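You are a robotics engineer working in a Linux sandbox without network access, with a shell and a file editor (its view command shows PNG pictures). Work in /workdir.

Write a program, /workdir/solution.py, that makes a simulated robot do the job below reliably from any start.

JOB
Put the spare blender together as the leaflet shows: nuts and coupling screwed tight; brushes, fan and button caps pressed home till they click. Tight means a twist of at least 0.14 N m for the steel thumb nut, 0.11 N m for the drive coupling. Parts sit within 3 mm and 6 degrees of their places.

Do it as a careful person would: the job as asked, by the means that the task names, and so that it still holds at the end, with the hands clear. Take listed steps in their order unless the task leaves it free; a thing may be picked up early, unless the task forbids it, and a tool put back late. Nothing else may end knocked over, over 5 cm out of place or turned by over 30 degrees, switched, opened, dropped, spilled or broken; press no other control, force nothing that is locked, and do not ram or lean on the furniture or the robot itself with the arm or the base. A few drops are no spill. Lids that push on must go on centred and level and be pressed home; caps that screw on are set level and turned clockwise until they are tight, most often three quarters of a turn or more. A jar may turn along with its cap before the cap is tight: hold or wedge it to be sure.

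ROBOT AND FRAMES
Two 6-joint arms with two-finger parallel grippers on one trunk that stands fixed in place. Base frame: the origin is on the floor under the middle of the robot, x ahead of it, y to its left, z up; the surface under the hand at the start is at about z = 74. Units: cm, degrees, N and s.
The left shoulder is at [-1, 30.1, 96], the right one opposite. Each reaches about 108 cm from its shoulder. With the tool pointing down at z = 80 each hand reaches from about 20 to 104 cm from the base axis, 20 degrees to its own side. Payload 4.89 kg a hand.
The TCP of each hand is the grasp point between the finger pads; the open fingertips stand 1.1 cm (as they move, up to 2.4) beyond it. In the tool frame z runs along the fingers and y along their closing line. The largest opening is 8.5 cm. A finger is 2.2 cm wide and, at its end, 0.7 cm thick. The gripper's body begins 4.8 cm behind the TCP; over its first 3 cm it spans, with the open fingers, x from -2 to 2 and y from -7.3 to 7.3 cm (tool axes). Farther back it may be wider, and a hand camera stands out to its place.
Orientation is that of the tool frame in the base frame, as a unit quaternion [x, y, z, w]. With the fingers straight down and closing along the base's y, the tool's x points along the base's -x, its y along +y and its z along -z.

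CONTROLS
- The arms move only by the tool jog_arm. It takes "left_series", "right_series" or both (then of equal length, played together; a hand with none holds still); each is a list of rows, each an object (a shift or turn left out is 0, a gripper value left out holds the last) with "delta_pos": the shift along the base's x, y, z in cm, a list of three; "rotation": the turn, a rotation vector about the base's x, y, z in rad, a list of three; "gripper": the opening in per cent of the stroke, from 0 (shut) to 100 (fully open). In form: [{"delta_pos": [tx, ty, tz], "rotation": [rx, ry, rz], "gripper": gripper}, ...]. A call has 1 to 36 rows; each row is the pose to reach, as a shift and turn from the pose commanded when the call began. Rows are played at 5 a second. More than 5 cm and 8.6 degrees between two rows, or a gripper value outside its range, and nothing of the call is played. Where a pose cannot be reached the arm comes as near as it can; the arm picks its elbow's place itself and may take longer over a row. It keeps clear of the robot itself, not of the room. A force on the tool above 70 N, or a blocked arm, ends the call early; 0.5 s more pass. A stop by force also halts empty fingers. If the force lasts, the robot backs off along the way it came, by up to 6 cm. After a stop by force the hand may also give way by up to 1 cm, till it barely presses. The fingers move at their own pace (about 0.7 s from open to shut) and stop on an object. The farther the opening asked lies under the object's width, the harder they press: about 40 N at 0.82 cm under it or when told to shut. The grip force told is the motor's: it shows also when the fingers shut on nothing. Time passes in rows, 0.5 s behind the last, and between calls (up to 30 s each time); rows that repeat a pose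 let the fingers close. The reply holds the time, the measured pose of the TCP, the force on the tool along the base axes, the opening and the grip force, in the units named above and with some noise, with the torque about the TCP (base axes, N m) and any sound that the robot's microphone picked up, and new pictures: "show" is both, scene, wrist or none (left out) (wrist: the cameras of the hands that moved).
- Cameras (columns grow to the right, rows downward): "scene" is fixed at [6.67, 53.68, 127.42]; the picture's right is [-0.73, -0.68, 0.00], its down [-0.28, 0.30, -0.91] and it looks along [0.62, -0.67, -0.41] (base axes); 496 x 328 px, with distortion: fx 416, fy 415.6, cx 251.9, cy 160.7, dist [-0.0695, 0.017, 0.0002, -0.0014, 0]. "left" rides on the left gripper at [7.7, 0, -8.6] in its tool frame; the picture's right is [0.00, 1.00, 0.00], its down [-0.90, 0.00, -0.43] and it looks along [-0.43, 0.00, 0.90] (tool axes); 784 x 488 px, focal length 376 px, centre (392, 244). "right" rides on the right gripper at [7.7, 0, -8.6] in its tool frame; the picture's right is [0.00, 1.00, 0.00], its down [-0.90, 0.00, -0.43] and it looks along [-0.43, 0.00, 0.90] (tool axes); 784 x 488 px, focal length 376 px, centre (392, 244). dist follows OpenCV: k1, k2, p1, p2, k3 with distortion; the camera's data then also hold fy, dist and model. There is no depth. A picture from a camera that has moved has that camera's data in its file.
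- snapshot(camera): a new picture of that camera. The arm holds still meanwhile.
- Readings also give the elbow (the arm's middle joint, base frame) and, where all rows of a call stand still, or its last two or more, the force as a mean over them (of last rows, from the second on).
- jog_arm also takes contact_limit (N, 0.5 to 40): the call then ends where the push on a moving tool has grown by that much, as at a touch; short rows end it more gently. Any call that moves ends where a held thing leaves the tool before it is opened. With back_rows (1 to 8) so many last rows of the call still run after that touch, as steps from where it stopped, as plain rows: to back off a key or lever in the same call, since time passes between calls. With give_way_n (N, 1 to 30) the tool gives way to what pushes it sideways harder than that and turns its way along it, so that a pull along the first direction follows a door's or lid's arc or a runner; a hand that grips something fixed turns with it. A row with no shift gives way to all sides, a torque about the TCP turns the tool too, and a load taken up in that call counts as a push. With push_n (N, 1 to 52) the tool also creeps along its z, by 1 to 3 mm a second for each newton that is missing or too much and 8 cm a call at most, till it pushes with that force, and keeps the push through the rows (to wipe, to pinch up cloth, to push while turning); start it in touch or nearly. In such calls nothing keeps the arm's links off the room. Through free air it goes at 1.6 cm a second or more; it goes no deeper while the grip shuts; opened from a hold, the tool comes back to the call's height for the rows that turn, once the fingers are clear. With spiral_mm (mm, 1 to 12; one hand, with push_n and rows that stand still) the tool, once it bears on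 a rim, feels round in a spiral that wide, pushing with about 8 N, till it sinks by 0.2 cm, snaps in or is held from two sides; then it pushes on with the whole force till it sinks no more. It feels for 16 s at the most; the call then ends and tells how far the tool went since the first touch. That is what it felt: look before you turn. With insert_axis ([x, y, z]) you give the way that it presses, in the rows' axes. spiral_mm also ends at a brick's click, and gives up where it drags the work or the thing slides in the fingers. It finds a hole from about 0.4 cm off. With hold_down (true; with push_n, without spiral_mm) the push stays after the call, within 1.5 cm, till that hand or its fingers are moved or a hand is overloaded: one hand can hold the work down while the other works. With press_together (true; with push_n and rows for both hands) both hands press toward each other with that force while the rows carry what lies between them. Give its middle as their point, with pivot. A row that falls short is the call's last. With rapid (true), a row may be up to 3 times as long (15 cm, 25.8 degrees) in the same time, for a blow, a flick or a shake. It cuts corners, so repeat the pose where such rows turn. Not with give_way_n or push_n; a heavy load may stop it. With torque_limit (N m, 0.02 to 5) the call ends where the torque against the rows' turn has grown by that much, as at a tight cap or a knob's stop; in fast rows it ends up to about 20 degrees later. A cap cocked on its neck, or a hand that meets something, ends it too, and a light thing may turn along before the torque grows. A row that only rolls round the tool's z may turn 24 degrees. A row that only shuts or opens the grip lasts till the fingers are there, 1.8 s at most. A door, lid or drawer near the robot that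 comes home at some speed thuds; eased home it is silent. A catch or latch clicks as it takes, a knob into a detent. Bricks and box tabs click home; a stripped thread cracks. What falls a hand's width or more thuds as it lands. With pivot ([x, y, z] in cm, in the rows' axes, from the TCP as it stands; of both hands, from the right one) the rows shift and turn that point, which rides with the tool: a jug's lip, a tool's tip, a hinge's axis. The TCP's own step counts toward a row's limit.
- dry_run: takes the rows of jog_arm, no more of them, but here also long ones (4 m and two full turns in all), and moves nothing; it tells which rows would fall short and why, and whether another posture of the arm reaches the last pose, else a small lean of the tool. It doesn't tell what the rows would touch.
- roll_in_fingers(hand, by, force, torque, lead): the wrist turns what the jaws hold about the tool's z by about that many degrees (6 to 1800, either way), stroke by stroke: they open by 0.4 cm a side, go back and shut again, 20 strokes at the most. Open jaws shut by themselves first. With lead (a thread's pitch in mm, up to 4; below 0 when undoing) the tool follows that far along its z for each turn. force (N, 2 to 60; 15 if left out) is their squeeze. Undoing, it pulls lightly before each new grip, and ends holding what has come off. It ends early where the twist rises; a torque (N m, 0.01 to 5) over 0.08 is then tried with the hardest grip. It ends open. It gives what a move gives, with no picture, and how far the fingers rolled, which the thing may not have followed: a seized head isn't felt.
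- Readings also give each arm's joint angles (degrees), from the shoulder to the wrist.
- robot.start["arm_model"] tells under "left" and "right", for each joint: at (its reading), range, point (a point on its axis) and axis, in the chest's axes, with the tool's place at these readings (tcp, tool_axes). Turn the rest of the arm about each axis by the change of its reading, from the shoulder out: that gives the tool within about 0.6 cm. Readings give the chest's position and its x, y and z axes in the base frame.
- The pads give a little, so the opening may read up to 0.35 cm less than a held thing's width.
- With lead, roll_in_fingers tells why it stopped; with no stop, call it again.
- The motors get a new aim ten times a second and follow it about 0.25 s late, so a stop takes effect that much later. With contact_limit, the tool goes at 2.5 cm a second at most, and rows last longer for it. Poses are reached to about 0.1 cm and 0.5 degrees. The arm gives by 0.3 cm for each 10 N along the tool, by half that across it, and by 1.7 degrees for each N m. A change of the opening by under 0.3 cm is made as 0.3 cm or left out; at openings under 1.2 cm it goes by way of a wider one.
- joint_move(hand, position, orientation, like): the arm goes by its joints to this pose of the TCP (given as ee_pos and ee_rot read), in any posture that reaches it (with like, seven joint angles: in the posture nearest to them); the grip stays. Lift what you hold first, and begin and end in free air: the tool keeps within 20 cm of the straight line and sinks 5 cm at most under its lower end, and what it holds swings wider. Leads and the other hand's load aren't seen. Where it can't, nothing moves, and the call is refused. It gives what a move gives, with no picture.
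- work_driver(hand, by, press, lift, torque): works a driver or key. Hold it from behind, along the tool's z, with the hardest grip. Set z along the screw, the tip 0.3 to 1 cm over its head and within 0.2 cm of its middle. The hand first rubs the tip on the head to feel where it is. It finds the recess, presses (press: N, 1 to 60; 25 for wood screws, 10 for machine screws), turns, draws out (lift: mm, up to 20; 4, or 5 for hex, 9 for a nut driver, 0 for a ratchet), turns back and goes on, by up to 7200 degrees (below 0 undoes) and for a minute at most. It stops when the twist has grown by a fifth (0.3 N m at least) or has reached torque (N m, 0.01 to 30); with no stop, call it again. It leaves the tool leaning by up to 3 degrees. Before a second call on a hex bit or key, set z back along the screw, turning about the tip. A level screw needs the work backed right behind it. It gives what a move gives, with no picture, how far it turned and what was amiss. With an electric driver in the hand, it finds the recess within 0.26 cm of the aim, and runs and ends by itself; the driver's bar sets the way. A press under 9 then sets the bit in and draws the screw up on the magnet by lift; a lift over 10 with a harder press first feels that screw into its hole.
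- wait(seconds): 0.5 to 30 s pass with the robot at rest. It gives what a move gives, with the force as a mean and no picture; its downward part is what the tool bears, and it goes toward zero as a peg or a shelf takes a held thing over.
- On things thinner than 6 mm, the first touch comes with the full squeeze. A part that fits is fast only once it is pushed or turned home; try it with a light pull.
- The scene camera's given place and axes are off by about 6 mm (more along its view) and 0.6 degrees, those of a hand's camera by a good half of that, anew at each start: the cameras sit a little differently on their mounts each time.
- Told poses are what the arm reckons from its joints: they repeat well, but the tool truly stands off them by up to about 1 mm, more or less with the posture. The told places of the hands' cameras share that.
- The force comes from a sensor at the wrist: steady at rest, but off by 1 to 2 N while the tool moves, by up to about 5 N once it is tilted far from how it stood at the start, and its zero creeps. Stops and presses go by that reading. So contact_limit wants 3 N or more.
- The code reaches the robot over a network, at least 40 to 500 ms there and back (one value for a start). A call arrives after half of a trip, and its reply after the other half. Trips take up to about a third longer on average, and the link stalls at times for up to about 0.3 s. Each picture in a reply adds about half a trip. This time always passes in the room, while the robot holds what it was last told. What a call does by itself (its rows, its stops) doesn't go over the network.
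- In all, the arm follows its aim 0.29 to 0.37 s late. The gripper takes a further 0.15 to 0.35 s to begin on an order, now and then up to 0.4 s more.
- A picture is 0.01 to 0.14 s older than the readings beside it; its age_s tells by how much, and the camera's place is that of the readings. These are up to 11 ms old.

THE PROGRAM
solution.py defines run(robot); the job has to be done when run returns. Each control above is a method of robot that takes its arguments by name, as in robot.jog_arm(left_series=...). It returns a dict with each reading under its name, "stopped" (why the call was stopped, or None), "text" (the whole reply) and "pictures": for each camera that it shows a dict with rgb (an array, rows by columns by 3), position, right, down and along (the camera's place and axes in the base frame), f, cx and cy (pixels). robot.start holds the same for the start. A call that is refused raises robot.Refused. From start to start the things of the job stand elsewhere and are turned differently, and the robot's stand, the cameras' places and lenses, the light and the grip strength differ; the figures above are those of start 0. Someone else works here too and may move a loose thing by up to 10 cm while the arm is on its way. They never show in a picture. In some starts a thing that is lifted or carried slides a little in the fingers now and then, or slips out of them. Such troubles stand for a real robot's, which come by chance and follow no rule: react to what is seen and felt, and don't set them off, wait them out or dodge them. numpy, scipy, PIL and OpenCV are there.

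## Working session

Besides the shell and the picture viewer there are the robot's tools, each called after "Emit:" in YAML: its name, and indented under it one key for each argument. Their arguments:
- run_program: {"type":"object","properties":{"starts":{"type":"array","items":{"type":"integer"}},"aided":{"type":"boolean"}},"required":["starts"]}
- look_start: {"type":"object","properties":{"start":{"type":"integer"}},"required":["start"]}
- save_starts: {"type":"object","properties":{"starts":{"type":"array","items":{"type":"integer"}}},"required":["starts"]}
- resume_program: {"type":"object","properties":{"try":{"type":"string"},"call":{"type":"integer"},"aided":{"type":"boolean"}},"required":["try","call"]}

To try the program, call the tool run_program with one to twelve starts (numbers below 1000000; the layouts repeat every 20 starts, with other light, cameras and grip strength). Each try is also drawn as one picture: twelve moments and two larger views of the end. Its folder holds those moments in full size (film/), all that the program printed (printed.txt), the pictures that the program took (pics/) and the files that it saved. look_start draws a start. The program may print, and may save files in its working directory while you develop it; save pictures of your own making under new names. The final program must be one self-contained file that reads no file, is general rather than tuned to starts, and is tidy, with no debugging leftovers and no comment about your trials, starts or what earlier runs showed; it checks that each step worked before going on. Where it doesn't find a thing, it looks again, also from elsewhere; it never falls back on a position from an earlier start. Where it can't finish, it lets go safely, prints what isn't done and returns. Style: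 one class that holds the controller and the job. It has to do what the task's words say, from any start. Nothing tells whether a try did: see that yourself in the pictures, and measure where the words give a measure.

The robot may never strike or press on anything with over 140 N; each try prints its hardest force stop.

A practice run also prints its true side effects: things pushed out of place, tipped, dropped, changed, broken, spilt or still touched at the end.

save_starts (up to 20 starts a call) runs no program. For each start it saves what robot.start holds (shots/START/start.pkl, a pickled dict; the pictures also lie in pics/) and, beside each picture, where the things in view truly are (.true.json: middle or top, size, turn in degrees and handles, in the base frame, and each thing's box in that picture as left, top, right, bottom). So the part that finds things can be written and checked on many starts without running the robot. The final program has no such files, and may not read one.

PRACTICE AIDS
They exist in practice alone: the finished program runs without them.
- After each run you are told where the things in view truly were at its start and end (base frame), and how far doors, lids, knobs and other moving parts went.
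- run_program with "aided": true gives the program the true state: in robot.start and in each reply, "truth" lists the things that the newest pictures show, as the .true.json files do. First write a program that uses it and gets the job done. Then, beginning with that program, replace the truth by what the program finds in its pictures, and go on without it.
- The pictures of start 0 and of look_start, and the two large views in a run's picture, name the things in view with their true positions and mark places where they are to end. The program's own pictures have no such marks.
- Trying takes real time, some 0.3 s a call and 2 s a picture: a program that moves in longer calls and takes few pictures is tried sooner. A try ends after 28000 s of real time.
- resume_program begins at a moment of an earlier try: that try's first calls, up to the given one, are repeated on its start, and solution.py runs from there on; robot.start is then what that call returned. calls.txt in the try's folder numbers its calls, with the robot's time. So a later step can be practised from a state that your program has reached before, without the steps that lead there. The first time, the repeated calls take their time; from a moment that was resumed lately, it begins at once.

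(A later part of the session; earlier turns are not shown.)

```bash
cd /workdir/dev; cat geo.py
```

```text
from functools import lru_cache
from itertools import product
from types import SimpleNamespace as Record

import cv2
import numpy as np
from numpy.linalg import inv as inverse, norm
from scipy.spatial import cKDTree
from scipy.spatial.transform import Rotation

TABLE = 74.0
PAIR = (-1, 1)
HANDS = ('right', 'left')
TOP, FOOT, SIDES = 1, 2, 4
ALL = TOP | FOOT | SIDES
MIX = np.array([[0.4, 0.9, 0.3], [0.45, -0.9, 0.5], [0.15, 0, -0.8]], np.float32)
UNMIX = inverse(MIX)

# Log brightness, red over green and green over blue, all against the table's wood; then their tolerances.
PAINTS = {
    'wood': (0.0, 0.0, 0.0, 0.7, 0.07, 0.09), 'orange': (-0.25, 0.44, 0.36, 0.5, 0.16, 0.22),
    'white': (0.45, -0.17, -0.26, 0.3, 0.08, 0.12), 'cream': (0.3, -0.14, -0.19, 0.45, 0.07, 0.1),
    'steel': (-0.05, -0.18, -0.32, 0.4, 0.08, 0.12), 'grey': (-0.6, -0.21, -0.36, 0.4, 0.08, 0.12),
    'black': (-1.1, -0.17, -0.32, 0.45, 0.1, 0.15), 'brass': (-0.4, 0.05, 0.65, 0.55, 0.12, 0.3),
    'lacquer': (-0.9, -0.8, 0.08, 0.6, 0.35, 0.25), 'navy': (-0.6, -0.4, -0.95, 0.6, 0.25, 0.35),
    'green': (-0.35, -0.72, 0.3, 0.5, 0.25, 0.22), 'blue': (-0.4, -0.8, -0.8, 0.5, 0.3, 0.25),
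    'yellow': (-0.05, -0.02, 0.85, 0.5, 0.12, 0.3), 'red': (-0.45, 0.85, -0.38, 0.5, 0.3, 0.22),
    'nylon': (-0.15, -0.18, -0.28, 0.55, 0.06, 0.08),
}


def frame(position=(0, 0, 0), turn=(0, 0, 0)):
    pose = np.eye(4)
    pose[:3, :3] = Rotation.from_rotvec(np.radians(turn)).as_matrix()
    pose[:3, 3] = position
    return pose


def spin(angle):
    return frame(turn=(0, 0, angle))


def pointing(position, yaw=0.0, lean=0.0):
    return frame(position, (0, 0, yaw)) @ frame(turn=(0, 180 + lean, 0))


def shifted(pose, shift):
    pose = pose.copy()
    pose[:3, 3] += shift
    return pose


def raised(pose, height):
    return shifted(pose, (0, 0, height))


def turned(pose, turn):
    return frame(pose[:3, 3], turn) @ shifted(pose, -pose[:3, 3])


def carry(pose, points):
    return np.asarray(points) @ pose[:3, :3].T + pose[:3, 3]


def turn_of(matrix):
    return np.degrees(Rotation.from_matrix(matrix[:3, :3]).as_rotvec())


def slab(x, y, half_x, half_y, corner, low, high, paint=None, edges=ALL, hole=False):
    return x, y, half_x, half_y, corner, low, high, edges, hole, list(PAINTS).index(paint) if paint else -1


def disc(x, y, radius, low, high, paint=None, edges=ALL):
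    return slab(x, y, radius, radius, radius, low, high, paint, edges)


def bore(x, y, radius, low, high, edges=TOP):
    return slab(x, y, radius, radius, radius, low, high, None, edges, True)


def distances(solids, points):
    points = points[..., None, :]
    gap_x = np.abs(points[..., 0] - solids[:, 0]) - solids[:, 2] + solids[:, 4]
    gap_y = np.abs(points[..., 1] - solids[:, 1]) - solids[:, 3] + solids[:, 4]
    flat = np.hypot(gap_x.clip(0), gap_y.clip(0)) + np.maximum(gap_x, gap_y).clip(None, 0) - solids[:, 4]
    tall = np.maximum(solids[:, 5] - points[..., 2], points[..., 2] - solids[:, 6]) - 0.1 * solids[:, 8]
    return np.hypot(flat.clip(0), tall.clip(0)) + np.maximum(flat, tall).clip(None, 0)


def distance(solids, points):
    each, holes = distances(solids, points), solids[:, 8] > 0
    nearest = each[..., ~holes].min(-1)
    return np.maximum(nearest, -each[..., holes].min(-1)) if holes.any() else nearest


def bounds(solids):
    middle = np.array([0, 0, (solids[:, 5].min() + solids[:, 6].max()) / 2])
    across = (norm(np.abs(solids[:, :2]) + solids[:, 2:4] - solids[:, 4:5], axis=1) + solids[:, 4]).max()
    return middle, across, np.hypot(across, np.ptp(solids[:, 5:7]) / 2)


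def cast(solids, pose, origins, ends, margin=0.0):
    """The way that each ray goes till it enters the solids; infinite where it misses them."""
    origins, ends = np.broadcast_arrays(carry(inverse(pose), origins), carry(inverse(pose), ends))
    lengths = norm(ends - origins, axis=1)
    ways = (ends - origins) / lengths[:, None]
    middle, _, size = bounds(solids)
    along = ((middle - origins) * ways).sum(1)
    live = np.flatnonzero((((middle - origins) ** 2).sum(1) - along ** 2 < size ** 2) & (along > -size))
    gone, limit = np.maximum(along - size, 0.07), np.minimum(along + size, lengths - margin)
    hits = np.full(len(origins), np.inf)
    while len(live):
        gap = distance(solids, origins[live] + ways[live] * gone[live, None])
        hits[live[gap < -0.02]] = gone[live[gap < -0.02]]
        gone[live] += np.maximum(gap, 0.05 + 0.02 * np.minimum(gone[live], 3))
        live = live[(gap >= -0.02) & (gone[live] < limit[live])]
    return hits


def rim(half_x, half_y, corner, step):
    pieces = []
    for quarter in range(4):
        a, b = (half_y, half_x) if quarter % 2 else (half_x, half_y)
        count = int(round(2 * (b - corner) / step))
        along = ((np.arange(count) + 0.5) / max(count, 1) * 2 - 1) * (b - corner)
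        line = np.array([a + 1j * along, np.full(count, 1j)])
        count = max(int(round(np.pi / 2 * corner / step)), 3 * (corner == a))
        arc = np.exp(0.5j * np.pi * (np.arange(count) + 0.5) / max(count, 1))
        bend = np.array([complex(a - corner, b - corner) + corner * arc, 1j * arc])
        pieces.append(np.hstack([line, bend]) * 1j ** quarter)
    return np.hstack(pieces)


def outline(solids, eye, step):
    """Points on the edges that may show from the eye, and the edges' directions."""
    rows = [np.zeros((0, 6))]
    for x, y, half_x, half_y, corner, low, high, edges, _, _ in solids[solids[:, 7] > 0]:
        at, way = rim(half_x, half_y, corner, step)
        for flag, z in ((TOP, high), (FOOT, low)):
            if int(edges) & flag:
                rows.append(np.c_[x + at.real, y + at.imag, np.full(len(at), z), way.real, way.imag, 0 * at.real])
        toward = complex(eye[0] - x, eye[1] - y)
        if int(edges) & SIDES and corner == half_x == half_y and abs(toward) > corner:
            sides = [corner * np.exp(1j * (np.angle(toward) + j * np.arccos(corner / abs(toward)))) for j in PAIR]
        elif int(edges) & SIDES and corner == 0:
            sides = [complex(i * half_x, j * half_y) for i, j in product(PAIR, PAIR)]
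        else:
            sides = []
        for side in sides:
            heights = np.arange(low + step / 2, high, step)
            rows.append(np.outer(heights, (0, 0, 1, 0, 0, 0)) + (x + side.real, y + side.imag, 0, 0, 0, 1))
    rows = np.vstack(rows)
    return rows[:, :3], rows[:, 3:]


def patches(solids, pose, eye, count=16):
    """Points of the painted surfaces that face the eye, and the numbers of their paints."""
    middle, _, size = bounds(solids)
    middle = carry(pose, middle)
    across = np.linalg.svd((middle - eye)[None])[2][1:]
    line = np.linspace(-size, size, count)
    ends = 2 * (middle + np.array(list(product(line, line))) @ across) - eye
    hits = cast(solids, pose, eye[None], ends)
    ways = (ends - eye)[np.isfinite(hits)]
    points = eye + ways * (hits[np.isfinite(hits)] / norm(ways, axis=1))[:, None]
    filled = solids[solids[:, 8] == 0]
    paints = filled[distances(filled, carry(inverse(pose), points)).argmin(1), 9].astype(int)
    return points[paints >= 0], paints[paints >= 0]


STUDS = [(2.2 + 2.7 * i, 2.7 * j) for i in PAIR for j in PAIR]
RODS = [(-2.6, 5.5 * j) for j in PAIR]
BUTTONS = {'green': (-5.87, 4.8), 'blue': (-5.87, 1.6), 'yellow': (-5.87, -1.6), 'red': (-5.87, -4.8)}
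SHAPES = {name: np.array(solids, float) for name, solids in {
    'plate': [slab(0, 0, 8.3, 7, 1.45, 0, 1.53, 'grey', TOP), disc(-5.7, -4.5, 1.07, 1.53, 2.75, 'black'),
              bore(-5.7, -4.5, 0.85, 1.63, 2.75, 0), slab(-5.5, 1.6, 0.67, 3.47, 0.1, 1.53, 2.96, 'black')]
             + [disc(x, y, 0.25, 1.53, 4.15, None, 0) for x, y in STUDS]
             + [disc(x, y, 0.26, 1.53, 11.1, None, SIDES) for x, y in RODS]
             + [disc(x, y, 0.3, 11.1, 12.88, None, SIDES) for x, y in RODS]
             + [disc(x, y, 0.19, 12.8, 13.0, None, TOP) for x, y in RODS],
    'block': [slab(0, 0, 1.4, 4.18, 0.3, 0, 1.93, 'grey', TOP)] + [bore(0, 2.4 * j, 0.33, 0.2, 1.93) for j in PAIR],
    'holder': [slab(0, 0, 2.0, 3.98, 0.4, 0, 1.5, 'grey', TOP)],
    'mount': [disc(0, 0, 0.79, 0, 1.38, 'orange'), bore(0, 0, 0.32, 0, 1.38, TOP | FOOT)],
    'motor': [slab(0, 0, 3.48, 4.19, 0.55, 0, 0.4, 'grey', TOP), disc(0, 0, 2.2, 0.4, 5.1, 'steel', TOP),
              disc(0, 0, 2.56, 1.4, 4.1), disc(0, 0, 1.89, 5.1, 5.5, 'steel', TOP),
              disc(0, 0, 0.39, 5.5, 10.25, None, TOP | SIDES)]
             + [bore(2.7 * i, 2.7 * j, 0.36, 0, 0.4) for i in PAIR for j in PAIR]
             + [disc(0, 3.35 * j, 0.75, 0.4, 3.78, 'black') for j in PAIR]
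             + [bore(0, 3.35 * j, 0.33, 2, 3.78) for j in PAIR],
    'brush': [disc(0, 0, 0.31, 0.1, 1.5, 'black', FOOT | SIDES), disc(0, 0, 0.68, 1.5, 2.88, 'brass')],
    'fan': [disc(0, 0, 2.7, 0, 0.15, 'nylon', TOP), disc(0, 0, 2.4, 0.15, 1.2, 'nylon', 0),
            disc(0, 0, 0.8, 0, 1.35, 'nylon', TOP), bore(0, 0, 0.41, 0, 1.35)],
    'capacitor': [disc(0, 0, 0.79, 0, 3.0, 'navy', FOOT | SIDES), disc(0, 0, 0.77, 3.0, 3.17, 'steel', TOP)],
    'board': [slab(0, 0, 0.1, 3, 0, 0, 5.5, 'lacquer'), slab(-0.6, 1.58, 0.5, 0.8, 0, 2.0, 3.2, 'black'),
              slab(-0.2, -1.22, 0.1, 0.87, 0, 2.2, 2.9, 'black', 0)],
    'housing': [slab(0, 0, 8.3, 7, 1.45, 0, 9.2, 'cream'), slab(0, 0, 7.92, 6.62, 1.07, 0, 9.2, None, TOP | FOOT, True)],
    'deck': [slab(0, 0, 8.3, 7, 1.45, 0, 0.55, 'grey', TOP), disc(2.2, 0, 4.4, 0.55, 2.15, 'grey', TOP),
             bore(2.2, 0, 4.0, 0.65, 2.15), bore(2.2, 0, 0.55, 0, 0.55)]
            + [bore(x, y, 0.34, 0, 0.55) for x, y in RODS]
            + [disc(x, y, 0.87, 0.45, 0.6, None, TOP) for x, y in BUTTONS.values()]
            + [disc(x, y, 0.28, 0.55, 1.3, None, 0) for x, y in BUTTONS.values()],
    'nut': [disc(0, 0, 0.57, 0, 0.6, 'steel', FOOT | SIDES), disc(0, 0, 1.03, 0.6, 1.98, 'steel'),
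            bore(0, 0, 0.3, 0, 1.98, TOP | FOOT)],
    'seal': [disc(0, 0, 1.3, 0, 0.88, 'white'), bore(0, 0, 0.42, 0, 0.88, TOP | FOOT)],
    'coupling': [disc(0, 0, 1.49, 0, 1.37, 'black')],
    **{colour: [disc(0, 0, 1.02, 0, 1.18, colour), bore(0, 0, 0.33, 0, 0.7, FOOT)] for colour in BUTTONS},
    'shaft': [disc(0, 0, 0.25, -0.1, 0, None, TOP), disc(0, 0, 0.41, -1.0, -0.3, None, TOP)],
    'rod': [disc(0, 0, 0.18, -0.1, 0, None, TOP), disc(0, 0, 0.33, -1.3, -0.15, None, TOP | SIDES)],
}.items()}


def reach_of_tips(width):
    return 2.43 - 0.0235 * (width - 1) ** 2


def finger_solids(width):
    tip, swing = reach_of_tips(width), np.arccos((width / 2 - 0.57) / 5.75) - 1.0
    knuckle = np.array([3.06 + 3.17 * np.cos(swing), 3.17 * np.sin(swing) - 8.35])
    link = np.linspace((width / 2 + 2.55, tip - 5.1), knuckle, 4)
    solids = []
    for j in PAIR:
        solids += [slab(0, j * (width / 2 + 0.37), 1.12, 0.37, 0, tip - 3.9, tip + 0.03),
                   slab(0, j * (width / 2 + 1.0), 0.85, 0.35, 0, tip - 3.9, tip - 0.6),
                   slab(0, j * (width / 2 + 1.7), 1.6, 1.65, 0, tip - 6.0, tip - 3.8),
                   slab(0, j * (width / 4 + 1.2), 2.0, 0.9 + width / 4 * 0.5, 0, -8.0, tip - 4.0)]
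        for (near, low), (far, high) in zip(link, link[1:]):
            solids.append(slab(0, j * (max(near, far) - 0.6), 1.6, 1.4, 0, high - 0.8, low))
    return np.array(solids, float)


def hand_solids(width):
    return np.vstack([finger_solids(width), slab(0, 0, 2, 4.5, 0, -8, -4.8), slab(0, 0, 3.1, 4.3, 1, -10, -7.8),
                      disc(0, 0, 4, -20, -10), slab(-4.3, 0, 1.3, 1.8, 0, -12, -8.2), slab(6.6, 0, 3.5, 1.6, 0, -12, -8.1)])


@lru_cache(None)
def skin(kind):
    points = []
    for x, y, half_x, half_y, corner, low, high, *_ in SHAPES[kind]:
        at = rim(half_x, half_y, corner, 0.3 + 0.025 * half_x)[0] + complex(x, y)
        points += [np.c_[at.real, at.imag, np.full(len(at), z)] for z in np.linspace(high, low, int(high - low) + 2)]
    return np.vstack(points)


def corners(solids):
    signs = np.array(list(product(PAIR, PAIR, PAIR)))
    middles, halves = np.c_[solids[:, :2], solids[:, 5:7].mean(1)], np.c_[solids[:, 2:4], np.ptp(solids[:, 5:7], axis=1) / 2]
    return middles[:, None] + halves[:, None] * signs


def posture(hand, pose):
    """The arm's posture for a pose of its tool, with balls that cover its links; None if out of reach."""
    mirror = np.array([1, 1 if hand == 'right' else -1, 1.0])
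    base, up = np.array([6, -42, 96.0]), np.array([0, 0, 1.0])
    tool_x, tool_z = pose[:3, 0] * mirror, pose[:3, 2] * mirror
    wrist = pose[:3, 3] * mirror - base - 24.2 * tool_z
    if norm(wrist[:2]) < 25:
        return None
    swing = np.arctan2(wrist[1], wrist[0]) - np.arcsin(13.4 / norm(wrist[:2]))
    out, side = np.array([np.cos(swing), np.sin(swing), 0]), np.array([-np.sin(swing), np.cos(swing), 0])
    pitch = np.arctan2(-tool_z @ out, -tool_z[2])
    link = out * np.cos(pitch) - up * np.sin(pitch)
    end = wrist - 10 * link - 12.7 * side
    bend = ((end @ out) ** 2 + end[2] ** 2 - 42.5 ** 2 - 39.2 ** 2) / (2 * 42.5 * 39.2)
    if abs(bend) >= 1:
        return None
    bend = np.arccos(bend)
    lift = np.arctan2(end @ out, end[2]) - np.arctan2(39.2 * np.sin(bend), 42.5 + 39.2 * np.cos(bend))
    roll = np.arctan2(-tool_x @ np.cross(tool_z, link), -tool_x @ link)
    elbow = 42.5 * (out * np.sin(lift) + up * np.cos(lift)) + 0.7 * side
    balls = [(elbow + side, 6.0), ((elbow + 2 * end) / 3, 4.2), (end - 1.8 * side, 4.3), (end + 6 * side, 4.3),
             (wrist - 11.8 * link, 4.3), (wrist - 5 * link, 4.3), (wrist - 1.8 * tool_z, 4.3), (wrist + 5 * tool_z, 4.0)]
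    return Record(bend=np.degrees(bend), roll=np.degrees(roll), skew=np.degrees(np.arcsin(tool_z @ side)),
                  balls=np.array([[*((centre + base) * mirror), radius] for centre, radius in balls]))


def sample(image, pixels):
    flat = pixels.reshape(-1, 2).astype(np.float32)
    flat = np.vstack([flat, np.zeros((-len(flat) % 1024 or 1024, 2), np.float32)]).reshape(-1, 1024, 2)
    values = cv2.remap(image, flat, None, cv2.INTER_LINEAR)
    return values.reshape(-1, *image.shape[2:])[:pixels.size // 2].reshape(*pixels.shape[:-1], *image.shape[2:])


def edge_field(mixed):
    """Per pixel the doubled angle of the gradient, as a vector that nears length 1 on a clear edge."""
    dx, dy = (cv2.Sobel(mixed, cv2.CV_32F, *order) / 8 for order in ((1, 0), (0, 1)))
    xx, xy, yy = (cv2.transform(a * b, np.ones((1, 3), np.float32)) for a, b in ((dx, dx), (dx, dy), (dy, dy)))
    return np.dstack([xx - yy, 2 * xy]) / (xx + yy + (0.03 * (mixed[..., 0] + 25)) ** 2)[..., None]


def shade_of(mixed):
    """Log brightness, red over green and green over blue."""
    return np.log((mixed @ UNMIX).clip(0) + 8) @ np.array([[1 / 3, 1, 0], [1 / 3, -1, 1], [1 / 3, 0, -1]], np.float32)


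def likeness(shades, paints):
    table = np.array(list(PAINTS.values()), np.float32)[paints]
    return np.exp(-0.5 * (((shades - table[..., :3]) / table[..., 3:]) ** 2).sum(-1))


def stance(kind, tilt):
    """The pose of a thing that rests at the origin, tipped over by 0, 90 or 180 degrees."""
    if kind == 'board':
        return frame((0, 0, 0.2), (0, -3.5, 0))
    middle, across, _ = bounds(SHAPES[kind])
    return frame((0, 0, across if tilt == 90 else middle[2]), (0, tilt, 0)) @ frame(-middle)


def pinch(point, yaw, lean, width):
    """The tool pose that brings the lowest corners of pads, this far apart, down to the point."""
    aside = np.clip(lean / 45, -1, 1) * 1.1
    pose = pointing(point, yaw, lean) @ frame((aside, 0, -reach_of_tips(width)))
    return raised(pose, (1.1 - abs(aside)) * np.sin(np.radians(abs(lean))))


def between(start, goal, step, detour=0):
    """Tool poses on the way from one to the other, with lean and yaw changing evenly."""
    def split(pose):
        axis = np.cross((0, 0, -1), pose[:3, 2])
        lean = axis / (norm(axis) + 1e-9) * np.degrees(np.arctan2(norm(axis), -pose[2, 2]))
        level = frame(turn=-lean) @ pose
        return np.r_[pose[:3, 3], lean, np.degrees(np.arctan2(-level[1, 0], -level[0, 0]))]
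    a, b = split(start), split(goal)
    b[6] = a[6] + (b[6] - a[6] + 180) % 360 - 180 + 360 * detour
    count = int(max(norm(b[:3] - a[:3]) / step, (norm(b[3:6] - a[3:6]) + abs(b[6] - a[6])) / 8)) + 1
    return [frame(c[:3], c[3:6]) @ pointing((0, 0, 0), c[6]) for c in np.linspace(a, b, count + 1)[1:]]


def route(hand, start, goal, step=4.0):
    """The way between two tool poses on which the wrist stays within half a turn of its middle."""
    for detour in (0, 1, -1):
        path = between(start, goal, step, detour)
        rolls = [arm.roll for arm in (posture(hand, pose) for pose in [start] + path) if arm]
        if np.abs(np.diff(rolls)).max(initial=0) < 90:
            return path
    return between(start, goal, step)
```

```bash
cd /workdir/dev; cat see.py find.py
```

```text
def part(count=1, period=0, width=0.0, low=0.0, holds=((0, 0, None),), squeeze=1.0, tilts=(0,), offsets=(0,)):
    """Number, the turn after which it looks the same (0: any), and where and how hard the fingers take it."""
    return Record(count=count, period=period, width=width, low=low, holds=holds, squeeze=squeeze, tilts=tilts, offsets=offsets)


KINDS = {
    'deck': part(1, 360, 0.55, 0.8, [(2.2 + 4.15 * np.cos(np.radians(a)), 4.15 * np.sin(np.radians(a)), a + 90)
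                                     for a in range(105, 256, 15)]),
    'plate': part(1, 360),
    'housing': part(1, 180, 0.38, 6.7, [(8.11 * j, y, 90) for j in PAIR for y in (-3, 0, 3)]
                    + [(x, 6.81 * j, 0) for j in PAIR for x in (-4, -2, 0, 2, 4)]),
    'motor': part(1, 180, 5.1, 3.9, [(0, 0, yaw) for yaw in range(30, 151, 15)]),
    'block': part(1, 180),
    'board': part(1, 360, 0.2, 3.6, [(0, 0, 90)]),
    'holder': part(1, 180),
    'fan': part(width=5.4, low=0.15),
    'coupling': part(width=2.98, low=0.25, tilts=(0, 90, 180)),
    'seal': part(width=2.6, low=0.15, squeeze=0.8),
    **{colour: part(width=2.04, low=0.25, tilts=(0, 90, 180)) for colour in BUTTONS},
    'mount': part(4, width=1.58, low=0.4, squeeze=0.5, tilts=(0, 90)),
    'nut': part(2, width=2.08, low=0.6, tilts=(0, 90, 180)),
    'capacitor': part(width=1.58, low=1.7, squeeze=0.6, tilts=(0, 90, 180)),
    'brush': part(2, width=1.36, low=2.0, tilts=(90, 180), offsets=(0, -0.45, 0.45)),
}


def step(kind, host, at, entry, short=0.0, push=16, click=False, twist=0.0, guide=None):
    """A part's seat on its host, its way from the first touch to there, how it is made fast and what it goes onto."""
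    return Record(kind=kind, host=host, seat=frame(at), entry=entry, short=short, push=push, click=click, twist=twist, guide=guide)


STEPS = [
    *(step('mount', 'plate', (x, y, 1.53), 2.62, short=0.8) for x, y in STUDS),
    step('motor', 'plate', (2.2, 0, 2.98), 1.2),
    *(step('brush', 'motor', (0, 3.35 * j, 2.26), 1.4, push=52, click=True) for j in PAIR),
    step('fan', 'motor', (0, 0, 5.5), 4.85, push=52, click=True, guide='shaft'),
    step('capacitor', 'plate', (-5.7, -4.5, 1.6), 1.15),
    step('board', 'plate', (-5.5, 1.6, 1.7), 1.25),
    step('housing', 'plate', (0, 0, 1.6), 11.6),
    step('deck', 'plate', (0, 0, 10.73), 2.6),
    *(step('nut', 'deck', (x, y, 0.65), 1.42, twist=0.14, guide='rod') for x, y in RODS),
    step('seal', 'deck', (2.2, 0, 0.58), 2.04, push=46, guide='shaft'),
    step('coupling', 'deck', (2.2, 0, 1.48), 1.14, twist=0.11, guide='shaft'),
    *(step(colour, 'deck', (x, y, 0.75), 0.6, push=52, click=True) for colour, (x, y) in BUTTONS.items()),
]
BULKY = ('motor', 'housing', 'deck')
STANDS = {'brush': 'block', 'board': 'holder'}
LEANS = (0, -15, 15, -30, 30, -45, 45)
AREA = (28, -75), (112, 40)
CELL = 0.25
LEVELS = np.array([0.2, 0.7, 1.3, 2.0, 3.2, 5.3, 9.2])


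@lru_cache(None)
def template(kind, tilt):
    """Edge points with their directions, and surface points with their paints, as seen from above."""
    solids, pose = SHAPES[kind], stance(kind, tilt)
    eye, size = np.array([0.01, 0.0, 500.0]), bounds(solids)[1]
    points, ways = outline(solids, carry(inverse(pose), eye), 0.2 + 0.07 * size)
    points, ways = carry(pose, points), ways @ pose[:3, :3].T
    keep = (np.abs(ways[:, 2]) < 0.7) & np.isinf(cast(solids, pose, points, eye[None]))
    spots, paints = patches(solids, pose, eye, 40)
    some = np.random.default_rng(0).permutation(len(spots))[:40]
    return points[keep], np.arctan2(ways[keep, 1], ways[keep, 0]), spots[some], paints[some]


class Job:
    def __init__(self, robot):
        self.robot = robot
        self.state = dict(robot.start)
        self.mount_error = {hand: np.eye(4) for hand in HANDS}
        self.wood = {}
        self.things = []
        self.decoys = []
        self.plate = None
        self.load = None
        self.clicked = False
        self.wall = self.front = self.leaflet = self.middle = self.border = self.vacant = None

    # ---- pictures ----

    def view_of(self, picture, hand, tool, width):
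        told = frame(picture['position'])
        told[:3, :3] = Rotation.from_matrix(np.c_[picture['right'], picture['down'], picture['along']]).as_matrix()
        mixed = cv2.GaussianBlur(picture['rgb'].astype(np.float32), (0, 0), 0.7) @ MIX
        view = Record(hand=hand, told=told, focal=picture['f'], centre=np.array([picture['cx'], picture['cy']]) - 0.5,
                      mixed=mixed, edges=edge_field(mixed), clear=np.full(mixed.shape[:2], 255, np.uint8), held=[])
        for pixels in self.project(view, carry(tool, corners(finger_solids(width)))):
            cv2.fillConvexPoly(view.clear, cv2.convexHull(pixels.clip(-5000, 5000).astype(np.int32)), 0)
        view.clear = cv2.erode(view.clear, np.ones((9, 9), np.uint8), borderValue=0)
        return view

    def camera(self, view):
        return view.told @ self.mount_error[view.hand]

    def project(self, view, points):
        local = carry(inverse(self.camera(view)), points)
        return local[..., :2] / np.maximum(local[..., 2:], 1e-3) * view.focal + view.centre

    def unhidden(self, view, points, bodies):
        seen = sample(view.clear, self.project(view, points)) > 127
        for solids, pose in [*bodies, *view.held]:
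            seen[seen] = np.isinf(cast(solids, pose, points[seen], self.camera(view)[None, :3, 3], 2))
        return seen

    def contour(self, view, bodies, screens=(), spacing=4.0):
        eye = self.camera(view)[:3, 3]
        points, ways = [], []
        for solids, pose in bodies:
            at, way = outline(solids, carry(inverse(pose), eye), spacing * norm(eye - pose[:3, 3]) / view.focal)
            points.append(carry(pose, at))
            ways.append(way @ pose[:3, :3].T)
        points, ways = np.vstack(points), np.vstack(ways)
        keep = norm(np.cross(points - eye, ways), axis=1) > 0.3 * norm(points - eye, axis=1)
        keep[keep] = self.unhidden(view, points[keep], [*bodies, *screens])
        return points[keep], ways[keep]

    def normals(self, view, points, ways):
        pixels = self.project(view, points)
        along = self.project(view, points + 0.01 * ways) - pixels
        return pixels, along[..., ::-1] * (-1, 1) / (norm(along, axis=-1, keepdims=True) + 1e-12)

    def edge_match(self, view, points, ways, field):
        pixels, normal = self.normals(view, points, ways)
        field = sample(field, pixels)
        return field[..., 0] * (normal[..., 0] ** 2 - normal[..., 1] ** 2) + field[..., 1] * 2 * normal.prod(-1)

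    def paint_match(self, views, solids, pose, screens=()):
        found = []
        for view in views:
            points, paints = patches(solids, pose, self.camera(view)[:3, 3])
            seen = self.unhidden(view, points, screens)
            shades = shade_of(sample(view.mixed, self.project(view, points[seen]))) - self.wood[view.hand]
            found.append(likeness(shades, paints[seen]))
        found = np.hstack(found)
        return found.sum() / (len(found) + 1)

    def overlap(self, views, kind, pose, screens):
        """How well the shape of a thing covers what is not bare table around it."""
        middle, _, size = bounds(SHAPES[kind])
        line = np.linspace(-size - 0.8, size + 0.8, 26)
        grid = np.array([cell for cell in product(line, line) if norm(cell) < size + 0.8])
        common = either = 0
        for view in views:
            eye = self.camera(view)[:3, 3]
            points = carry(pose, middle) + grid @ np.linalg.svd((carry(pose, middle) - eye)[None])[2][1:]
            points = points[self.unhidden(view, points, ())]
            for solids, place in screens:
                if norm(place[:2, 3] - pose[:2, 3]) < 25:
                    points = points[np.isinf(cast(solids, place, eye[None], 2 * points - eye))]
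            shades = shade_of(sample(view.mixed, self.project(view, points))) - self.wood[view.hand]
            foreign = np.clip(norm(shades[:, 1:] / (0.07, 0.09), axis=1) - 1.5, 0, 1)
            inside = np.isfinite(cast(SHAPES[kind], pose, eye[None], 2 * points - eye))
            common, either = common + (foreign * inside).sum(), either + np.maximum(foreign, inside).sum()
        return (common + 7) / (either + 10)

    @staticmethod
    def nearest_edges(view, pixels, normal, span):
        steps = np.arange(-span - 1.5, span + 1.6, 0.5)
        line = pixels[:, None] + normal[:, None] * steps[:, None]
        across = normal[:, None, ::-1] * (-1, 1)
        profile = sum(sample(view.mixed, line + k * across) for k in (-1, 0, 1)) / 3
        slope = norm(profile[:, 2:] - profile[:, :-2], axis=2)
        strength = slope[:, 1:-1] / (profile[:, 2:-2, 0] + 25)
        peaks = (slope[:, 1:-1] >= slope[:, :-2]) & (slope[:, 1:-1] > slope[:, 2:])
        merit = np.sqrt(strength) * peaks * np.exp(-(steps[2:-2] / span) ** 2)
        index, best = np.arange(len(pixels)), merit.argmax(1)
        before, here, after = (slope[index, best + k] for k in range(3))
        offset = steps[2 + best] + 0.25 * np.clip((before - after) / np.minimum(before - 2 * here + after, -1e-6), -1, 1)
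        return offset, np.clip((strength[index, best] - 0.015) / 0.08, 0, 1) * peaks[index, best]

    def fit(self, views, bodies, pose, doubt, screens=(), spans=(5, 3, 2, 1.5), axes=np.eye(3), calibrate=False):
        """Lays the edges of bodies, given relative to the pose, on those of the views.

        The doubt tells how far the pose may be off along and about the axes."""
        stiffness = 1 / np.r_[doubt, [0.4] * 6 if calibrate else []] ** 2
        total = np.zeros(len(stiffness))
        for number, span in enumerate(spans):
            if number in (0, 2):
                placed = [(solids, pose @ offset) for solids, offset in bodies]
                contours = [self.contour(view, placed, screens) for view in views]
                contours = [(carry(inverse(pose), points), ways @ pose[:3, :3]) for points, ways in contours]
            rows, offsets, weights = [], [], []
            for view, (points, ways) in zip(views, contours):
                points, camera = carry(pose, points), self.camera(view)
                pixels, normal = self.normals(view, points, ways @ pose[:3, :3].T)
                offset, weight = self.nearest_edges(view, pixels, normal, span)
                local = carry(inverse(camera), points)
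                pull = np.c_[normal, -(normal * local[:, :2]).sum(1) / local[:, 2]] * view.focal / local[:, 2:]
                world = pull @ camera[:3, :3].T
                row = [world @ axes, np.radians(np.cross(points - pose[:3, 3], world)) @ axes]
                rows.append(np.hstack(row + [-pull, -np.radians(np.cross(local, pull))] * calibrate))
                offsets.append(offset)
                weights.append(weight / max(1.0, np.sqrt(len(weight) / 20)))
            rows, offsets, weights = np.vstack(rows), np.hstack(offsets), np.hstack(weights)
            step = np.zeros(len(total))
            for scale in np.geomspace(span, max(0.5, span / 5), 6):
                robust = 2 * weights / (1 + ((rows @ step - offsets) / scale) ** 2)
                information = rows.T * robust @ rows + np.diag(stiffness)
                step = np.linalg.solve(information, rows.T @ (robust * offsets) - stiffness * total)
            total += step
            pose = shifted(turned(pose, axes @ step[3:6]), axes @ step[:3])
            if calibrate:
                self.mount_error[views[0].hand] = self.mount_error[views[0].hand] @ frame(step[6:9], step[9:])
        matches = np.hstack([self.edge_match(view, carry(pose, points), ways @ pose[:3, :3].T, view.edges)
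                             for view, (points, ways) in zip(views, contours)])
        return Record(pose=pose, match=matches.sum() / (len(matches) + 3), count=len(matches), change=total,
                      spread=np.sqrt(np.diag(inverse(information))))

    def sweep(self, view, bodies, pose, radius, yaws=(0,), screens=()):
        """The pose on a level grid around the given one whose edges match best."""
        step = max(2.0 * norm(self.camera(view)[:3, 3] - pose[:3, 3]) / view.focal, radius / 12)
        line = np.arange(-int(radius / step), int(radius / step) + 1) * step
        shifts = np.array(list(product(line, line, [0])))
        field = cv2.GaussianBlur(view.edges, (0, 0), 1.5)
        best = -9, pose
        for yaw in yaws:
            trial = turned(pose, (0, 0, yaw))
            points, ways = self.contour(view, [(solids, trial @ offset) for solids, offset in bodies], screens, 6)
            scores = self.edge_match(view, points + shifts[:, None], ways, field).sum(1) / (len(points) + 3)
            if scores.max() > best[0]:
                best = scores.max(), shifted(trial, shifts[scores.argmax()])
        return best[1]

    def chart(self, views, low, high, floor=TABLE):
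        """Top views of the area between two corners, one for each level over the floor: mean edges and shades."""
        shape = tuple(np.ceil((np.array(high) - low) / CELL).astype(int))
        x, y = np.array(low, float)[:, None, None] + CELL * np.indices(shape)
        chart = Record(low=np.array(low, float), shape=shape, x=x, y=y, floor=floor, edges=[], shades=[], maps={},
                       bare=np.zeros(shape))
        for level in LEVELS:
            total = np.zeros((*shape, 6), np.float32)
            plane = np.array([[0, CELL / 2, low[0] - CELL / 4], [CELL / 2, 0, low[1] - CELL / 4], [0, 0, floor + level], [0, 0, 1]])
            for view in views:
                lens = np.array([[view.focal, 0, view.centre[0]], [0, view.focal, view.centre[1]], [0, 0, 1]])
                mixed, clear = (cv2.warpPerspective(image, lens @ inverse(self.camera(view))[:3] @ plane, (2 * shape[1], 2 * shape[0]),
                                                    flags=cv2.INTER_LINEAR | cv2.WARP_INVERSE_MAP)
                                for image in (view.mixed, view.clear))
                edges, mixed, clear = (cv2.resize(image, shape[::-1], interpolation=cv2.INTER_AREA)
                                       for image in (edge_field(mixed), mixed, clear))
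                shade, eye = shade_of(mixed) - self.wood[view.hand], self.camera(view)[:2, 3]
                weight = (clear > 252) / (1 + ((x - eye[0]) ** 2 + (y - eye[1]) ** 2) / 20 ** 2) ** 2
                total += np.dstack([edges, shade, np.ones(shape, np.float32)]) * weight[..., None].astype(np.float32)
                if level == LEVELS[0]:
                    chart.bare = np.maximum(chart.bare, likeness(shade, 0) * (clear > 252))
            total /= total[..., 5:] + 1e-3
            chart.edges.append(cv2.GaussianBlur(total[..., :2], (0, 0), 0.6))
            chart.shades.append(total[..., 2:5])
        return chart

    @staticmethod
    def evidence(chart, level, feature):
        """A chart's map of edges in one of eight directions, or of a paint (features from 8 on), with a border."""
        if (level, feature) not in chart.maps:
            angle = 2 * np.pi * feature / 8
            found = (likeness(chart.shades[level], feature - 8) if feature >= 8
                     else chart.edges[level] @ np.array([np.cos(angle), -np.sin(angle)], np.float32))
            chart.maps[level, feature] = np.pad(found, 48)
        return chart.maps[level, feature]

    def spot(self, chart, kind, tilt, count, allowed=True):
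        """The likeliest poses of a thing on a chart, each with its score."""
        points, angles, spots, paints = template(kind, tilt)
        period = 360 if tilt == 90 else KINDS[kind].period
        yaws = np.arange(0, period, min(15, 45 / bounds(SHAPES[kind])[1] + 0.4)) if period else [0]
        places = np.vstack([points, spots])
        levels = np.abs(places[:, 2:] - LEVELS).argmin(1)
        rows, columns = chart.shape
        best, turns = np.zeros(chart.shape, np.float32), np.zeros(chart.shape)
        for yaw in yaws:
            cells = np.round(carry(spin(yaw), places)[:, :2] / CELL).astype(int) + 48
            features = np.r_[np.round((angles + np.radians(yaw)) * 8 / np.pi).astype(int) % 8, paints + 8]
            sums = np.zeros((2, rows, columns), np.float32)
            for (row, column), level, feature in zip(cells, levels, features):
                sums[int(feature >= 8)] += self.evidence(chart, level, feature)[row:row + rows, column:column + columns]
            score = np.sqrt(sums[0].clip(0) * sums[1] / (len(points) * len(spots))) * allowed
            turns[score > best] = yaw
            np.maximum(best, score, best)
        found = []
        for _ in range(count):
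            cell = np.unravel_index(best.argmax(), best.shape)
            found.append((best[cell], frame((chart.x[cell], chart.y[cell], chart.floor), (0, 0, turns[cell])) @ stance(kind, tilt)))
            best[np.hypot(chart.x - chart.x[cell], chart.y - chart.y[cell]) < 1.2 * bounds(SHAPES[kind])[1] + 0.7] = 0
        return found

    # ---- finding things ----

    def bodies(self, without=None):
        return [(SHAPES[thing.kind], thing.pose) for thing in self.things if thing is not without and not thing.lost]

    def add(self, kind, pose):
        self.things.append(Record(kind=kind, pose=pose, lost=False, sure=False, fallen=False, seat=False))
        return self.things[-1]

    def examine(self, views, kind, pose, radius, screens=(), depth=0.03):
        """Fits a thing that rests near the pose to the views, of which the first counts most."""
        solids = SHAPES[kind]
        lying = abs(pose[2, 2]) < 0.5
        turn = min(8, 40 / bounds(solids)[1]) if lying or KINDS[kind].period else 0.01
        tilt = 3 if kind == 'board' else 0.1
        middle = frame(carry(pose, bounds(solids)[0]))
        body = [(solids, inverse(middle) @ pose)]
        if radius:
            middle = self.sweep(views[0], body, middle, radius, (0, -turn / 2, turn / 2) if turn > 1 else (0,), screens)
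        found = self.fit(views, body, middle, (0.5, 0.5, depth, tilt, tilt, turn), screens)
        found.pose = found.pose @ body[0][1]
        found.paint = self.paint_match(views, solids, found.pose, screens)
        return found

    def best_views(self, views, kind, pose, screens, count=2):
        shown = [len(self.contour(view, [(SHAPES[kind], pose)], screens)[0]) * (1.0 if view.hand == 'right' else 0.7)
                 for view in views]
        order = np.argsort(shown)[::-1]
        return [views[i] for i in order if views[i].hand == views[order[0]].hand][:count]

    def recognise(self, views, kind, seen, screens, bias=1.0):
        """The likeliest of a fit and those in which the thing stands or lies otherwise at the same place."""
        middle, tilts = carry(seen.pose, bounds(SHAPES[kind])[0]), KINDS[kind].tilts
        floor = carry(seen.pose, skin(kind))[:, 2].min()
        options = [seen] + [self.examine(views, kind, frame((*middle[:2], floor), (0, 0, yaw)) @ stance(kind, tilt), 1.2, screens, 0.1)
                            for tilt in tilts if len(tilts) > 1 for yaw in range(0, 360, 20 if tilt == 90 else 360)]
        for option in options:
            option.score = np.cbrt(option.match * option.paint * self.overlap(views, kind, option.pose, screens))
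        self.log('stances', kind, [(round(float(o.score), 2), round(float(o.match), 2), round(float(o.paint), 2), int(round(o.pose[2, 2])), int(np.degrees(np.arctan2(o.pose[1, 2], o.pose[0, 2])))) for o in [seen] + sorted(options[1:], key=lambda o: -o.score)[:5]])
        return max(options, key=lambda option: option.score * (bias if option.pose[:3, 2] @ seen.pose[:3, 2] > 0.9 else 1))

    def room_on(self, chart, *without):
        """How far each cell of the chart lies from the known things that stand on its floor."""
        taken = np.zeros(chart.shape, np.uint8)
        for thing in self.things:
            points = carry(thing.pose, skin(thing.kind))
            if not thing.lost and thing.kind not in without and points[:, 2].max() > chart.floor + 0.5:
                cells = (points[:, :2] - chart.low) / CELL
                cv2.fillConvexPoly(taken, cv2.convexHull(np.round(cells[:, ::-1]).astype(np.int32)), 1)
        return cv2.distanceTransform(1 - taken, cv2.DIST_L2, 3) * CELL

    def seek(self, views, chart, kind, tilts, count, allowed, host=None):
        """Things of a kind that the views show at allowed cells of the chart beside known things, the surest first."""
        room = self.room_on(chart, host, 'holder' if kind == 'board' else None)
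        allowed = allowed & (room > 0.6 * SHAPES[kind][:, 2:4].max(0).min())
        found, screens = [], self.bodies()
        for tilt in tilts:
            for score, pose in self.spot(chart, kind, tilt, count + 2, allowed):
                if score > 0.12:
                    seen = self.examine(self.best_views(views, kind, pose, screens), kind, pose, 0.7, screens)
                    seen.score = np.sqrt(score * np.sqrt(max(seen.match, 0) * seen.paint))
                    found.append(seen)
        return sorted(found, key=lambda seen: -seen.score)

    def gauge_wood(self, views):
        for hand in {view.hand for view in views}:
            shades = shade_of(np.vstack([view.mixed[::4, ::4][view.clear[::4, ::4] > 0] for view in views if view.hand == hand]))
            self.wood[hand] = np.median(shades[(shades[:, 1] > 0.08) & (shades[:, 2] > 0.2)], axis=0)

    @staticmethod
    def table_on(chart):
        """The chart's bare wood, and the table that it outlines."""
        bare = cv2.morphologyEx((chart.bare > 0.3).astype(np.uint8), cv2.MORPH_OPEN, np.ones((5, 5), np.uint8))
        largest = max(cv2.findContours(bare, cv2.RETR_EXTERNAL, cv2.CHAIN_APPROX_SIMPLE)[0], key=cv2.contourArea)
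        table = cv2.fillConvexPoly(np.zeros_like(bare), cv2.convexHull(largest), 1) > 0
        return (bare > 0) & table, table

    def find_bounds(self, chart, bare):
        """Where the table ends in front, at the wall on the right, and at the foot of the leaflet behind the plate."""
        row, column = np.round((self.plate.pose[:2, 3] - chart.low) / CELL).astype(int)
        reach = int(14 / CELL)
        across = bare[row - reach:row + reach].mean(0) > 0.15
        along = bare[:, column - reach:column + reach].mean(1) > 0.15
        self.wall = chart.low[1] + CELL * across.argmax() - 0.5
        self.front = chart.low[0] + CELL * along.argmax()
        self.leaflet = chart.low[0] + CELL * (row + reach + np.r_[along[row + reach:], False].argmin())
        self.middle = self.plate.pose[1, 3]
        self.border = 2 * self.middle - self.wall + 1.5

    def on_table(self, chart):
        """The cells of a chart that belong to this job's part of the table."""
        x, y = chart.x, chart.y
        return ((x < self.leaflet) | (np.abs(y - self.middle) > 22)) & (x > self.front) & (y > self.wall) & (y < self.border)

    def may_lie(self, chart, host):
        """The cells of a chart where a thing can have come to rest: on the host, or on table that was bare."""
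        if host:
            cells = np.dstack([chart.x, chart.y, np.full(chart.shape, chart.floor - 0.2)])
            return distance(SHAPES[host.kind][:1], carry(inverse(host.pose), cells)) < 0
        return self.on_table(chart) & (sample(self.vacant, np.dstack([chart.y - AREA[0][1], chart.x - AREA[0][0]]) / CELL) > 0)

    def find_plate(self, views, chart):
        bare, table = self.table_on(chart)
        self.things = []
        for kind in ('deck', 'plate'):
            self.plate = self.add(kind, self.seek(views, chart, kind, [0], 1, table)[0].pose)
        self.find_bounds(chart, bare)

    def find_parts(self, views, chart):
        allowed = self.table_on(chart)[1] & self.on_table(chart)
        for kind in KINDS:
            missing = KINDS[kind].count - sum(thing.kind == kind for thing in self.things)
            if missing and kind != 'holder':
                found = self.seek(views, chart, kind, [90 if kind == 'brush' else 0], missing, allowed)
                self.note(kind, found)
                for seen in found[:missing]:
                    self.add(kind, seen.pose)
                    if kind == 'board':
                        below = frame((*seen.pose[:2, 3], TABLE), (0, 0, turn_of(seen.pose)[2]))
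                        self.add('holder', self.examine(self.best_views(views, 'holder', below, ()), 'holder', below, 0.7).pose)
        self.vacant = cv2.dilate(((chart.bare > 0.2) | (self.room_on(chart) < 2)).astype(np.uint8), np.ones((3, 3), np.uint8))
        self.vacant = cv2.morphologyEx(self.vacant, cv2.MORPH_OPEN, np.ones((11, 11), np.uint8))

    def note(self, kind, found):
        pass
```

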